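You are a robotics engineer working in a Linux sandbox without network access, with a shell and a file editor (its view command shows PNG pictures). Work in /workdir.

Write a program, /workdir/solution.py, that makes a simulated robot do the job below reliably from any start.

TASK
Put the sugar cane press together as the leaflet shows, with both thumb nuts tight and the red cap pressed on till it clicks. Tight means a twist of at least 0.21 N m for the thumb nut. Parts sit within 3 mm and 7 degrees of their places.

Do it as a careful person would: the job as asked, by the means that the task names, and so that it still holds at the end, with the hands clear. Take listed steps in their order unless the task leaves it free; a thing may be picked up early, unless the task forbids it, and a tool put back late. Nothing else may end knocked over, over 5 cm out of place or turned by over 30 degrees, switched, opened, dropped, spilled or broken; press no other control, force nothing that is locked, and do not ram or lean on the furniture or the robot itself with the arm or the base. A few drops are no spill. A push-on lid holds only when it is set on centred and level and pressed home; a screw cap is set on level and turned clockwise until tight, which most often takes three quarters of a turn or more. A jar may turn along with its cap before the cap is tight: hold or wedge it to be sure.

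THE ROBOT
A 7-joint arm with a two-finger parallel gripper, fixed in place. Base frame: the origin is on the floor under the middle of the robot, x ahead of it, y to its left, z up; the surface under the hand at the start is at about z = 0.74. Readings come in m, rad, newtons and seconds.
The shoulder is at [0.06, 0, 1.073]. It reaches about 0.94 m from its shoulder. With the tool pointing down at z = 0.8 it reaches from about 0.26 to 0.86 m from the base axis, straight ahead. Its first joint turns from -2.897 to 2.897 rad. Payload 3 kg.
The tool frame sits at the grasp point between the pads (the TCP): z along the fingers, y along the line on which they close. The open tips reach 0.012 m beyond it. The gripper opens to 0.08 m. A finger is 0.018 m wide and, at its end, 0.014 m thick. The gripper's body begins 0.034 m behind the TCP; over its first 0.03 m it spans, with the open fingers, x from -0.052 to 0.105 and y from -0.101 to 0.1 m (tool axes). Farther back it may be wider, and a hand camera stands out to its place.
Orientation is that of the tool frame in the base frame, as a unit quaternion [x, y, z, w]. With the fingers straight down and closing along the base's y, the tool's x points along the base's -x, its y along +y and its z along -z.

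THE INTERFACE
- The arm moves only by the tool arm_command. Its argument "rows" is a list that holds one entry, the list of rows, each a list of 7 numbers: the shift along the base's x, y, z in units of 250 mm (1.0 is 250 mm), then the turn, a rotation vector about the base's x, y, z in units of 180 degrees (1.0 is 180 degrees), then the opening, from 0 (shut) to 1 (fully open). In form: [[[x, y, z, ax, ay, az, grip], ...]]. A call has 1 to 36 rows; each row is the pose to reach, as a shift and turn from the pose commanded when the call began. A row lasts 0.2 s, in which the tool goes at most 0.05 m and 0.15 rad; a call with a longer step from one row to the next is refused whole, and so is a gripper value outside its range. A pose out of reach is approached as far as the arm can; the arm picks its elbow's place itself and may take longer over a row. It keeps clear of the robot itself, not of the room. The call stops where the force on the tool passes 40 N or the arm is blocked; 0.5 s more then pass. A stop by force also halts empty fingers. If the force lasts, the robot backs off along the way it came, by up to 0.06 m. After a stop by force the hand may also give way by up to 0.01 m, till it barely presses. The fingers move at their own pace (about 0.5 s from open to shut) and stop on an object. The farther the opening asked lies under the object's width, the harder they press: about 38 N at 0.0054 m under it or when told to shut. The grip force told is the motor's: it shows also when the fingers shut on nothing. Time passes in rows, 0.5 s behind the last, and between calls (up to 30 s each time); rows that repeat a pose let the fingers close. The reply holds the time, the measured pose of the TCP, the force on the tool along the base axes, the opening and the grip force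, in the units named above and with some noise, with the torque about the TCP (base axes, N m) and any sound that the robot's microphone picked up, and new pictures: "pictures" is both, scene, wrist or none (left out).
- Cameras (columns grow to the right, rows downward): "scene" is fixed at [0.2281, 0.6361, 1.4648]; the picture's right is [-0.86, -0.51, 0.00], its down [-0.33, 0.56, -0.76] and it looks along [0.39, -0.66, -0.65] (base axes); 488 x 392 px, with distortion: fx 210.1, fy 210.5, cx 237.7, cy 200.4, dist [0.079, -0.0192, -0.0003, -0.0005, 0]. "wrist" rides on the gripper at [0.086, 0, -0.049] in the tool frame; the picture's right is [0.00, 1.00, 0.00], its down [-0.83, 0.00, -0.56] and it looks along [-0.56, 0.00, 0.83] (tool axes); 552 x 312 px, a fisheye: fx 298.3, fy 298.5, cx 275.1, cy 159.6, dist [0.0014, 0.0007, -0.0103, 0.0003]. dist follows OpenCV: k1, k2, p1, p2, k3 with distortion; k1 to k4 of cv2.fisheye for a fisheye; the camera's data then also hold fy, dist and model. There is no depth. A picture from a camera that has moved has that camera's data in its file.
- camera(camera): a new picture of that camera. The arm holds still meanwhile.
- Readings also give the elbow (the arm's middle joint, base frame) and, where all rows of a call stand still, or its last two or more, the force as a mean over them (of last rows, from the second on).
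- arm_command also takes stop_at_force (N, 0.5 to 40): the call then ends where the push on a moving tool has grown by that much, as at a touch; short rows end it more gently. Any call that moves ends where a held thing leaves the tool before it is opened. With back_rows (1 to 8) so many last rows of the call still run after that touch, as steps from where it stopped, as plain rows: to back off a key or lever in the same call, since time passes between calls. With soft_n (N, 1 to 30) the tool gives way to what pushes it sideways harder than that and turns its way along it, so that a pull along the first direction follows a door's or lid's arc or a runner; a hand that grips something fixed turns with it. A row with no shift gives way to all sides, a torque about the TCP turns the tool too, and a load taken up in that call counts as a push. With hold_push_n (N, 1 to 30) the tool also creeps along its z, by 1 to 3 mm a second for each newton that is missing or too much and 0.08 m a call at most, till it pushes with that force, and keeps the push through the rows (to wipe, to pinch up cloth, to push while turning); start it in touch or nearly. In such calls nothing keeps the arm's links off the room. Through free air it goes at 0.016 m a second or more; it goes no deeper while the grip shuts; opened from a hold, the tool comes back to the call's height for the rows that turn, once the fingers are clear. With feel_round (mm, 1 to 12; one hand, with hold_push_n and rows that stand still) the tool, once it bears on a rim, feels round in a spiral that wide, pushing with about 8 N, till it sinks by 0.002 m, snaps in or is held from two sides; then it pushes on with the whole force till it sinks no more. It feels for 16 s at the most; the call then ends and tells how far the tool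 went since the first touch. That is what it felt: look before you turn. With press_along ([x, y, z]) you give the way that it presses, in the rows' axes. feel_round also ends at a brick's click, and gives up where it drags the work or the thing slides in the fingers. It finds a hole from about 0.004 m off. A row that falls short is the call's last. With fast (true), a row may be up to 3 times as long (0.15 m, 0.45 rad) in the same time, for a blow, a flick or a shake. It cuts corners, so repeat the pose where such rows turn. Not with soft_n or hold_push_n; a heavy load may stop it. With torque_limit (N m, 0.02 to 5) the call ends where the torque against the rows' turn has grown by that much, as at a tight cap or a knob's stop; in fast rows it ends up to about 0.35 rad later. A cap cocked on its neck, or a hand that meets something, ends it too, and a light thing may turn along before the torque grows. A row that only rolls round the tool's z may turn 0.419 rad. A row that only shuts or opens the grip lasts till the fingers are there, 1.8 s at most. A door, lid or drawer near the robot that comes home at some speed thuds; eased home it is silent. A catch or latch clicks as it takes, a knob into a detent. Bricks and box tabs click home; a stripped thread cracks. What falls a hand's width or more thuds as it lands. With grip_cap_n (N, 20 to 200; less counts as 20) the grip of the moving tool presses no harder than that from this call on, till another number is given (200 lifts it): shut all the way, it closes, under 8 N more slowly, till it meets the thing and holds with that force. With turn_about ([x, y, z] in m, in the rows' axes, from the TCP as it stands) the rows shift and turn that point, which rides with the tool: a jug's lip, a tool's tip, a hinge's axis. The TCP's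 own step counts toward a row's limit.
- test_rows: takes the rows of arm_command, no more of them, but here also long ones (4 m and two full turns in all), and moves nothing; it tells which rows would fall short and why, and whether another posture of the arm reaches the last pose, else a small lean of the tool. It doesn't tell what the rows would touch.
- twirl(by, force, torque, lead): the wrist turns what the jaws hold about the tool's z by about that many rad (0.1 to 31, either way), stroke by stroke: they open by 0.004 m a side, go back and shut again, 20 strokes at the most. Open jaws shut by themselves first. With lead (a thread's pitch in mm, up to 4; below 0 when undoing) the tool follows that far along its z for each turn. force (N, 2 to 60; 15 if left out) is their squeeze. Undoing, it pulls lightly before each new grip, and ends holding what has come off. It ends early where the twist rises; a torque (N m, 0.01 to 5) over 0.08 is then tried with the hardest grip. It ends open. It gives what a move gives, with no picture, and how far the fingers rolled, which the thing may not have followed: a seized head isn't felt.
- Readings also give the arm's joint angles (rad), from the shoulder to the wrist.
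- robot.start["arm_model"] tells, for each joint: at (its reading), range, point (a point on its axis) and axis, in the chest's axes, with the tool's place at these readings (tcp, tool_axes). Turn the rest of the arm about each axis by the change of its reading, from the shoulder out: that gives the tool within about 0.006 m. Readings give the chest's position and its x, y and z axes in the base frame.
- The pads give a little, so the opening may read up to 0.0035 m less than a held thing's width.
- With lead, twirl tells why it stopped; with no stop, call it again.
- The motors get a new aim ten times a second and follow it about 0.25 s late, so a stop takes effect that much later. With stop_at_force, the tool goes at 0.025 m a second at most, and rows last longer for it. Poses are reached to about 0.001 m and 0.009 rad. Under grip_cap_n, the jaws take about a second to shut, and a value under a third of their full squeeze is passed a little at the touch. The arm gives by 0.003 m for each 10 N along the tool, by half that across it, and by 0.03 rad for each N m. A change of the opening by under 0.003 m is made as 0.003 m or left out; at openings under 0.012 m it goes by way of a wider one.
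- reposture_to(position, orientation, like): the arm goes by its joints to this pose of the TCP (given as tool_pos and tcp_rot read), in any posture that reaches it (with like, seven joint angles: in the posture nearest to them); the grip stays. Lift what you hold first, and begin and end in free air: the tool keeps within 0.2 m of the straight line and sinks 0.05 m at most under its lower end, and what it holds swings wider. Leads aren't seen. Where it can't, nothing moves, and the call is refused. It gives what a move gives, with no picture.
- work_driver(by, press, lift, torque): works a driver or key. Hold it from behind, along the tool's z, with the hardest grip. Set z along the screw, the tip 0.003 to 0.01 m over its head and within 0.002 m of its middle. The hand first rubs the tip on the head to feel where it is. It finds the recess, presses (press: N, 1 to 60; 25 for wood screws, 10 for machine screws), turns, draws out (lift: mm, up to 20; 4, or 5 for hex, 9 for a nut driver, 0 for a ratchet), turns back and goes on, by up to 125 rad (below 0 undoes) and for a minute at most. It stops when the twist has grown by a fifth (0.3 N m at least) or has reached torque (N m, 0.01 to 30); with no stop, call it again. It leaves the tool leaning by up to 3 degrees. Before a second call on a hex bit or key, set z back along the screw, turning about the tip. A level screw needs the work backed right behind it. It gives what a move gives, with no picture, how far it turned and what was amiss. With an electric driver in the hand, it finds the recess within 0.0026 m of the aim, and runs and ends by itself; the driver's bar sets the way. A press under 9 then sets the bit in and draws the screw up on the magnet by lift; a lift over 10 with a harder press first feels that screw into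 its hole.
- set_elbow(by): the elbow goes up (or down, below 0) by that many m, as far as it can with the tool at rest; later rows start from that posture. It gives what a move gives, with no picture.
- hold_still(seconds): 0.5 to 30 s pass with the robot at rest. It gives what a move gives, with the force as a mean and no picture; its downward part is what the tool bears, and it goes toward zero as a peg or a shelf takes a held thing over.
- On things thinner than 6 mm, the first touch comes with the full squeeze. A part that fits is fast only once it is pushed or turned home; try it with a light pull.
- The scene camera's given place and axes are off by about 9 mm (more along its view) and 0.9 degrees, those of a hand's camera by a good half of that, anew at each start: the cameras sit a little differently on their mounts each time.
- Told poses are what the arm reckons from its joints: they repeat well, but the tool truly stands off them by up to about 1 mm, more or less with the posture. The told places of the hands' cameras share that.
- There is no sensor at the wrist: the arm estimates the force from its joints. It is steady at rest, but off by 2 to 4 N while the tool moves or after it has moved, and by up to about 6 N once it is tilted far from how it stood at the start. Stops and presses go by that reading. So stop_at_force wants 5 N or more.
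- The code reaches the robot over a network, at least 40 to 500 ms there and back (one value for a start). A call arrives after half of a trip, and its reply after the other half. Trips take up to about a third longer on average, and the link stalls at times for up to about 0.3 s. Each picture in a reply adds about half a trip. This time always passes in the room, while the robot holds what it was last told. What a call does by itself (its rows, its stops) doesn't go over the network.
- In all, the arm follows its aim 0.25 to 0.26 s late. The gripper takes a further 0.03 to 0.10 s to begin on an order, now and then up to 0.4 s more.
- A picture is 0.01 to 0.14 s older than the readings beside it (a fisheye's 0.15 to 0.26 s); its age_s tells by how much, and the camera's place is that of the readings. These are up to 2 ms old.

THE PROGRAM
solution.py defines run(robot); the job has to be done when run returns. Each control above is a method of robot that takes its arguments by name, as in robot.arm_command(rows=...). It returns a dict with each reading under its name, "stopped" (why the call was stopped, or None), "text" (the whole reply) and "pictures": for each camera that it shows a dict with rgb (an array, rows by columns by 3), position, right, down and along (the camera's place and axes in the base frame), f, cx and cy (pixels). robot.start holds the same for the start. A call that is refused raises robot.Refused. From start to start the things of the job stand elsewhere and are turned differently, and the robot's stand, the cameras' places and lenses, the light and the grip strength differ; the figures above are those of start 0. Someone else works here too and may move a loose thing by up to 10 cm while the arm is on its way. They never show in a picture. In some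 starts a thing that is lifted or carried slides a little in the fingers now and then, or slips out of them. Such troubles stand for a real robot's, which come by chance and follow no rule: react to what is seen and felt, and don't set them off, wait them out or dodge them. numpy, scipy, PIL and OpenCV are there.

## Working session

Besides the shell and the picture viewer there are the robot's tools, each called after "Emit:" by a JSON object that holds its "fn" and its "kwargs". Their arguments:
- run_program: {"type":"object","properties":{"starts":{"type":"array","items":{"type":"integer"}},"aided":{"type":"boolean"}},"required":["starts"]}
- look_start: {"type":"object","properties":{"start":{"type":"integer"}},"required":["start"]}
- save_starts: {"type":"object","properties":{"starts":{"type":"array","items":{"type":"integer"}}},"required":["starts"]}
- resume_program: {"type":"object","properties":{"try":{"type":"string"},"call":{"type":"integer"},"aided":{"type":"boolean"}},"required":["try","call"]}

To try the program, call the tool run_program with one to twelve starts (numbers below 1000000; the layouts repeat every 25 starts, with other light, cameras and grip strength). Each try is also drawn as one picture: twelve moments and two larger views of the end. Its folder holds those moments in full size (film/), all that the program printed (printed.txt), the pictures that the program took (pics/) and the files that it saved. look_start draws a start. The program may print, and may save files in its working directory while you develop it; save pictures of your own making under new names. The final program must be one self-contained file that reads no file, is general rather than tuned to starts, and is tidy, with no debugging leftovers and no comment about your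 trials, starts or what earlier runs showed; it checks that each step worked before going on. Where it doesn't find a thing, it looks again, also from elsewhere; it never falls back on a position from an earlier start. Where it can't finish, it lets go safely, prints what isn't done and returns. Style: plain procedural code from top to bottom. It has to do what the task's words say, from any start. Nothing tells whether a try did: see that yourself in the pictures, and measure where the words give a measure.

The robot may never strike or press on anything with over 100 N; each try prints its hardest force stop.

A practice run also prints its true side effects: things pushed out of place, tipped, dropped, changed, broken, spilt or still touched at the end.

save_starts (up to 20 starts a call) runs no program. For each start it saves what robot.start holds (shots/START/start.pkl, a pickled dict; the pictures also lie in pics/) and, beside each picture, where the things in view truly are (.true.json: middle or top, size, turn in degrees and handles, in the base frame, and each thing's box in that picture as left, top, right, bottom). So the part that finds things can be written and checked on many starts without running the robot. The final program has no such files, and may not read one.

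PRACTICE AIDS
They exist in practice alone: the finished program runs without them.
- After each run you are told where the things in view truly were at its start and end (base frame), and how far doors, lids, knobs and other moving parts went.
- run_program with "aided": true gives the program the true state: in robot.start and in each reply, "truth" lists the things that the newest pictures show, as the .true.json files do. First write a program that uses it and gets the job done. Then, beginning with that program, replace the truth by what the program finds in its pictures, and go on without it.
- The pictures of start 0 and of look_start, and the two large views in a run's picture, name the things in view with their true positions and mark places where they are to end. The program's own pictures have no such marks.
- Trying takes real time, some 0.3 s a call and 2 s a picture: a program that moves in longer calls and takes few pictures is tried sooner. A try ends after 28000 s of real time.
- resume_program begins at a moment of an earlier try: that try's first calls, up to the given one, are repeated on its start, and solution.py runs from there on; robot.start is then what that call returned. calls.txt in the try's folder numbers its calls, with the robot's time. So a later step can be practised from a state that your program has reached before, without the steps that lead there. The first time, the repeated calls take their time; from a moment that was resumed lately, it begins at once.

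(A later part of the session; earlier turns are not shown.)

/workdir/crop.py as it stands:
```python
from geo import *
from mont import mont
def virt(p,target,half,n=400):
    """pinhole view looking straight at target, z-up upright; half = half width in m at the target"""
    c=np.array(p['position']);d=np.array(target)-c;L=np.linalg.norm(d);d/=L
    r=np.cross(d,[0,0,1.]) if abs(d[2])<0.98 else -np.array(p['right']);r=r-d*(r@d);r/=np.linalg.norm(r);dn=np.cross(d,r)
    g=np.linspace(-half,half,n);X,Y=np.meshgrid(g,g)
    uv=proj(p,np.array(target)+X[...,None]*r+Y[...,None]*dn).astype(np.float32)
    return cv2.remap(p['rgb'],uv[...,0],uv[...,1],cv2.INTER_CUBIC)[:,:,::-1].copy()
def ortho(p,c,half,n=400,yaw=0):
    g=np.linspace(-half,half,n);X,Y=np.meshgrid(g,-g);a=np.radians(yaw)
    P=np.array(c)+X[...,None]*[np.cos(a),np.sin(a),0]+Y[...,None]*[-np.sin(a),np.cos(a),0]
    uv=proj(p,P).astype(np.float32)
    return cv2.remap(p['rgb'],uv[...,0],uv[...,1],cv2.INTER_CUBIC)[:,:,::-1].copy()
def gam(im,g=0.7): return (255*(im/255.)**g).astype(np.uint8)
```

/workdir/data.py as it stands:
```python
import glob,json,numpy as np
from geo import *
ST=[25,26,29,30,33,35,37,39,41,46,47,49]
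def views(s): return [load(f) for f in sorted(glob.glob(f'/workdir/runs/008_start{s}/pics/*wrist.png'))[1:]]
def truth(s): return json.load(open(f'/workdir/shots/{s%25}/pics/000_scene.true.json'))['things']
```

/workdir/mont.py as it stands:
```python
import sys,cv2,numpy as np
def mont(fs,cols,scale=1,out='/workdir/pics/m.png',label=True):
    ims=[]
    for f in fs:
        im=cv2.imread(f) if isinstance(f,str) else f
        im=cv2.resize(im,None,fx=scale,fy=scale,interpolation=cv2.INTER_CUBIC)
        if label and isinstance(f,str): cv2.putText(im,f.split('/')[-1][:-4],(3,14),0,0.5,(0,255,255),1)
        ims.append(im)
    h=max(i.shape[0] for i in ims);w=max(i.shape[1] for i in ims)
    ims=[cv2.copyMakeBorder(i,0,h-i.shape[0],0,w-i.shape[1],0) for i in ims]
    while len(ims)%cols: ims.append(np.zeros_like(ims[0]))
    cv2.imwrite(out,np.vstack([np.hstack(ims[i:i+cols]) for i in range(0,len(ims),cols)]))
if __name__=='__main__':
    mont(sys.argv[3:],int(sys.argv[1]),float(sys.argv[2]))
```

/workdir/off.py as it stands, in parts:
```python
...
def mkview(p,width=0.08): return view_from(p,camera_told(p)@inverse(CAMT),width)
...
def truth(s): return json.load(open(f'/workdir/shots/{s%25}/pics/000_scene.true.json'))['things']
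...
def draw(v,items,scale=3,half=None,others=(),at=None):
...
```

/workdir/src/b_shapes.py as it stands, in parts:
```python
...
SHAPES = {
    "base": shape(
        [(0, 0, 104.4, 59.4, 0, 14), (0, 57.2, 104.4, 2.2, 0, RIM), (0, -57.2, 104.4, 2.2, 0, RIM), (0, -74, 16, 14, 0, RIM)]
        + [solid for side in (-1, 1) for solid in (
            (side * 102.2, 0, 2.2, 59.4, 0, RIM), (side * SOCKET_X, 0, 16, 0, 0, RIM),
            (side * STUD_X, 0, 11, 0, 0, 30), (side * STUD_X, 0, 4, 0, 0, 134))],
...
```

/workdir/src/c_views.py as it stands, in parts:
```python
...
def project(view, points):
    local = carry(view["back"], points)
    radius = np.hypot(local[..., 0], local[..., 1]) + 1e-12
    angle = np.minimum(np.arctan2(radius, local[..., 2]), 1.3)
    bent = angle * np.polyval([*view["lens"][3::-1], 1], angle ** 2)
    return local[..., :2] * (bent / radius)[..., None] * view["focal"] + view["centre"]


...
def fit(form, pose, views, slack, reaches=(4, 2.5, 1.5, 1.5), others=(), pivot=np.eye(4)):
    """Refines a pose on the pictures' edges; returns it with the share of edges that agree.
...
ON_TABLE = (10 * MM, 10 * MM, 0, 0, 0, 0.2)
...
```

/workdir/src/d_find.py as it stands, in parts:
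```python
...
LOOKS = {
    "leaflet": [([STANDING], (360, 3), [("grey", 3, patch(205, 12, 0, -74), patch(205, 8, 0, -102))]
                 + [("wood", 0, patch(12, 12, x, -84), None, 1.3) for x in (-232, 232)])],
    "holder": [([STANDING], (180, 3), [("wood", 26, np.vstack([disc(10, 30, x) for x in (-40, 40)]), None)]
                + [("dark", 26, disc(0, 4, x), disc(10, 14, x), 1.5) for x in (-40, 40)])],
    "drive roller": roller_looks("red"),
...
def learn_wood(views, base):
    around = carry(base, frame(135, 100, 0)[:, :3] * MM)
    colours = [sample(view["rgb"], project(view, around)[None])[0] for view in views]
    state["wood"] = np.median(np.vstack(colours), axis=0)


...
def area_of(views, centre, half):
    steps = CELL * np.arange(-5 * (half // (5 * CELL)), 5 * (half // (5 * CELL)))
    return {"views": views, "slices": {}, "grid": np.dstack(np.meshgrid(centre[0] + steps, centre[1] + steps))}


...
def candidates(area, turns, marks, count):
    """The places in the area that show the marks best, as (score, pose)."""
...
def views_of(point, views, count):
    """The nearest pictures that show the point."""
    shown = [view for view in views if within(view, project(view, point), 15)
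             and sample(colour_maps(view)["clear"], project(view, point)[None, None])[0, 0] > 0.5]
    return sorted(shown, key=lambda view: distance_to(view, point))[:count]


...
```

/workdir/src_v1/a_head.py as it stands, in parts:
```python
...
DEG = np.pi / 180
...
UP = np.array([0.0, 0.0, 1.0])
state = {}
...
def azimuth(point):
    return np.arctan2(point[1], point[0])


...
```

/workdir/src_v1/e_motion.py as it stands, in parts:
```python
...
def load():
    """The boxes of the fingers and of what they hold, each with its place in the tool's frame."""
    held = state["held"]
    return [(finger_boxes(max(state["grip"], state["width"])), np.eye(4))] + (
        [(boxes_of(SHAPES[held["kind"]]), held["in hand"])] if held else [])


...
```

```bash
cd /workdir && cat > m6.py <<'EOF'
from off import *
import data
cal=pickle.load(open('cal.pkl','rb'));ims=[]
for st in (33,41):
    state['mount'],b=cal[st];V=[mkview(p) for p in data.views(st)];learn_wood(V[-4:],b)
    state['things']=[dict(kind='base',pose=b)]
    for k,P in map(tpose,truth(st)):
        if k=='sleeve':
            a=area_of(V,P[:2,3],.1);c=candidates(a,*LOOKS['sleeve'][0][1:],1);print(st,P[:2,3],[(x[0],x[1][:2,3]) for x in c],fit(SHAPES[k],P,views_of(P[:3,3]+UP*.07,V,4),ON_TABLE)[1])
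            if np.hypot(*P[:2,3])>.8: ims+=[draw(v,[(SHAPES[k],P)],3,110,at=P[:3,3]+UP*.04) for v in views_of(P[:3,3]+UP*.07,V,4)]
mont(ims,4,1)
EOF
python3 m6.py
```

```text
33 [0.55 0.43] [(0.7279486656188965, array([0.55, 0.43]))] 0.71786267Traceback (most recent call last):
  File "/workdir/m6.py", line 9, in <module>
    a=area_of(V,P[:2,3],.1);c=candidates(a,*LOOKS['sleeve'][0][1:],1);print(st,P[:2,3],[(x[0],x[1][:2,3]) for x in c],fit(SHAPES[k],P,views_of(P[:3,3]+UP*.07,V,4),ON_TABLE)[1])
                                                                                                                      ~~~^^^^^^^^^^^^^^^^^^^^^^^^^^^^^^^^^^^^^^^^^^^^^^^^^^^
  File "/workdir/solution.py", line 346, in fit
    values = least_squares(lambda x: np.r_[edge_errors(views, matches, moved(x), reach), x], values, max_nfev=4).x
             ~~~~~~~~~~~~~^^^^^^^^^^^^^^^^^^^^^^^^^^^^^^^^^^^^^^^^^^^^^^^^^^^^^^^^^^^^^^^^^^^^^^^^^^^^^^^^^^^^^^
    return func(*args, **kwargs)
    vector_fun = VectorFunction(
        fun_wrapped,
    ...<6 lines>...
        workers=workers
    )
    self._update_fun()
    ~~~~~~~~~~~~~~~~^^
    self.f = self.fun_wrapped(xp_copy(self.x))
             ~~~~~~~~~~~~~~~~^^^^^^^^^^^^^^^^^
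    return np.atleast_1d(self.fun(x))
                         ~~~~~~~~^^^
    return self.f(x, *self.args, **self.kwargs)
           ~~~~~~^^^^^^^^^^^^^^^^^^^^^^^^^^^^^^
  File "/workdir/solution.py", line 346, in <lambda>
    values = least_squares(lambda x: np.r_[edge_errors(views, matches, moved(x), reach), x], values, max_nfev=4).x
                                           ~~~~~~~~~~~^^^^^^^^^^^^^^^^^^^^^^^^^^^^^^^^^
  File "/workdir/solution.py", line 324, in edge_errors
    miss = np.concatenate([misses(view, match, pose) for view, match in zip(views, matches)]) / (0.3 * reach)
           ~~~~~~~~~~~~~~^^^^^^^^^^^^^^^^^^^^^^^^^^^^^^^^^^^^^^^^^^^^^^^^^^^^^^^^^^^^^^^^^^^^
ValueError: need at least one array to concatenate
```

View /workdir/pics/m.png

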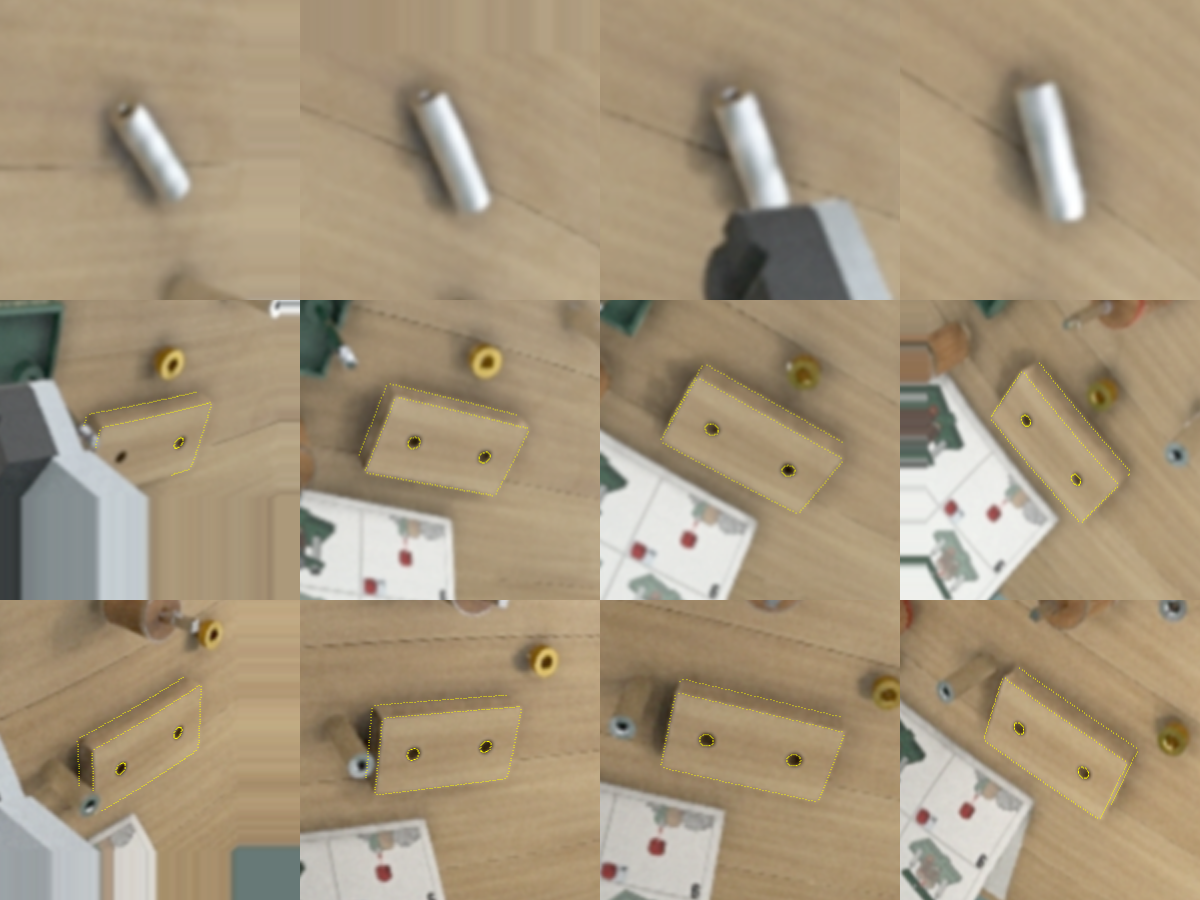

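```bash
cd /workdir && cat > m6.py <<'EOF'
from off import *
import data
cal=pickle.load(open('cal.pkl','rb'));ims=[]
for st in (33,41):
    state['mount'],b=cal[st];V=[mkview(p) for p in data.views(st)];learn_wood(V[-4:],b)
    print(st,b[:2,3],[(round(np.hypot(*v['tool'][:2,3]),2),round(azimuth(v['tool'][:2,3])/DEG)) for v in V])
    for k,P in map(tpose,truth(st)):
        if k=='sleeve': print(P[:2,3],np.hypot(*P[:2,3]),azimuth(P[:2,3])/DEG,np.array([project(v,P[:3,3]+UP*.07) for v in V[:9]]).round().astype(int).tolist())
EOF
python3 m6.py
```

```text
33 [0.65 0.19] [(np.float64(0.62), -60), (np.float64(0.5), -45), (np.float64(0.62), -30), (np.float64(0.5), -15), (np.float64(0.62), 0), (np.float64(0.5), 15), (np.float64(0.62), 30), (np.float64(0.5), 45), (np.float64(0.62), 60), (np.float64(0.73), 19), (np.float64(0.66), 12), (np.float64(0.6), 13), (np.float64(0.68), 16)]
[0.55 0.43] 0.7000714249274855 37.68835310753263 [[528, -112], [578, -21], [587, -42], [575, 120], [536, 62], [455, 255], [345, 140], [214, 300], [94, 116]]
[0.7  0.64] 0.9455844753378727 42.51416927506656 [[548, -92], [608, -5], [614, 8], [613, 163], [575, 143], [497, 327], [389, 257], [256, 402], [125, 248]]
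41 [0.67 0.  ] [(np.float64(0.62), -60), (np.float64(0.5), -45), (np.float64(0.62), -30), (np.float64(0.5), -15), (np.float64(0.62), 0), (np.float64(0.5), 15), (np.float64(0.62), 30), (np.float64(0.5), 45), (np.float64(0.62), 60), (np.float64(0.72), 3), (np.float64(0.65), -3), (np.float64(0.59), -3), (np.float64(0.67), 0)]
[0.8  0.07] 0.8059590560320047 4.911234819990504 [[603, -2], [581, 166], [531, 122], [440, 314], [318, 202], [187, 345], [68, 164], [-3, 227], [-50, 46]]
[0.51 0.2 ] 0.5444602832163242 21.66461900389203 [[523, -117], [546, 2], [531, -59], [495, 116], [425, 4], [323, 193], [205, 22], [110, 164], [40, -23]]
```

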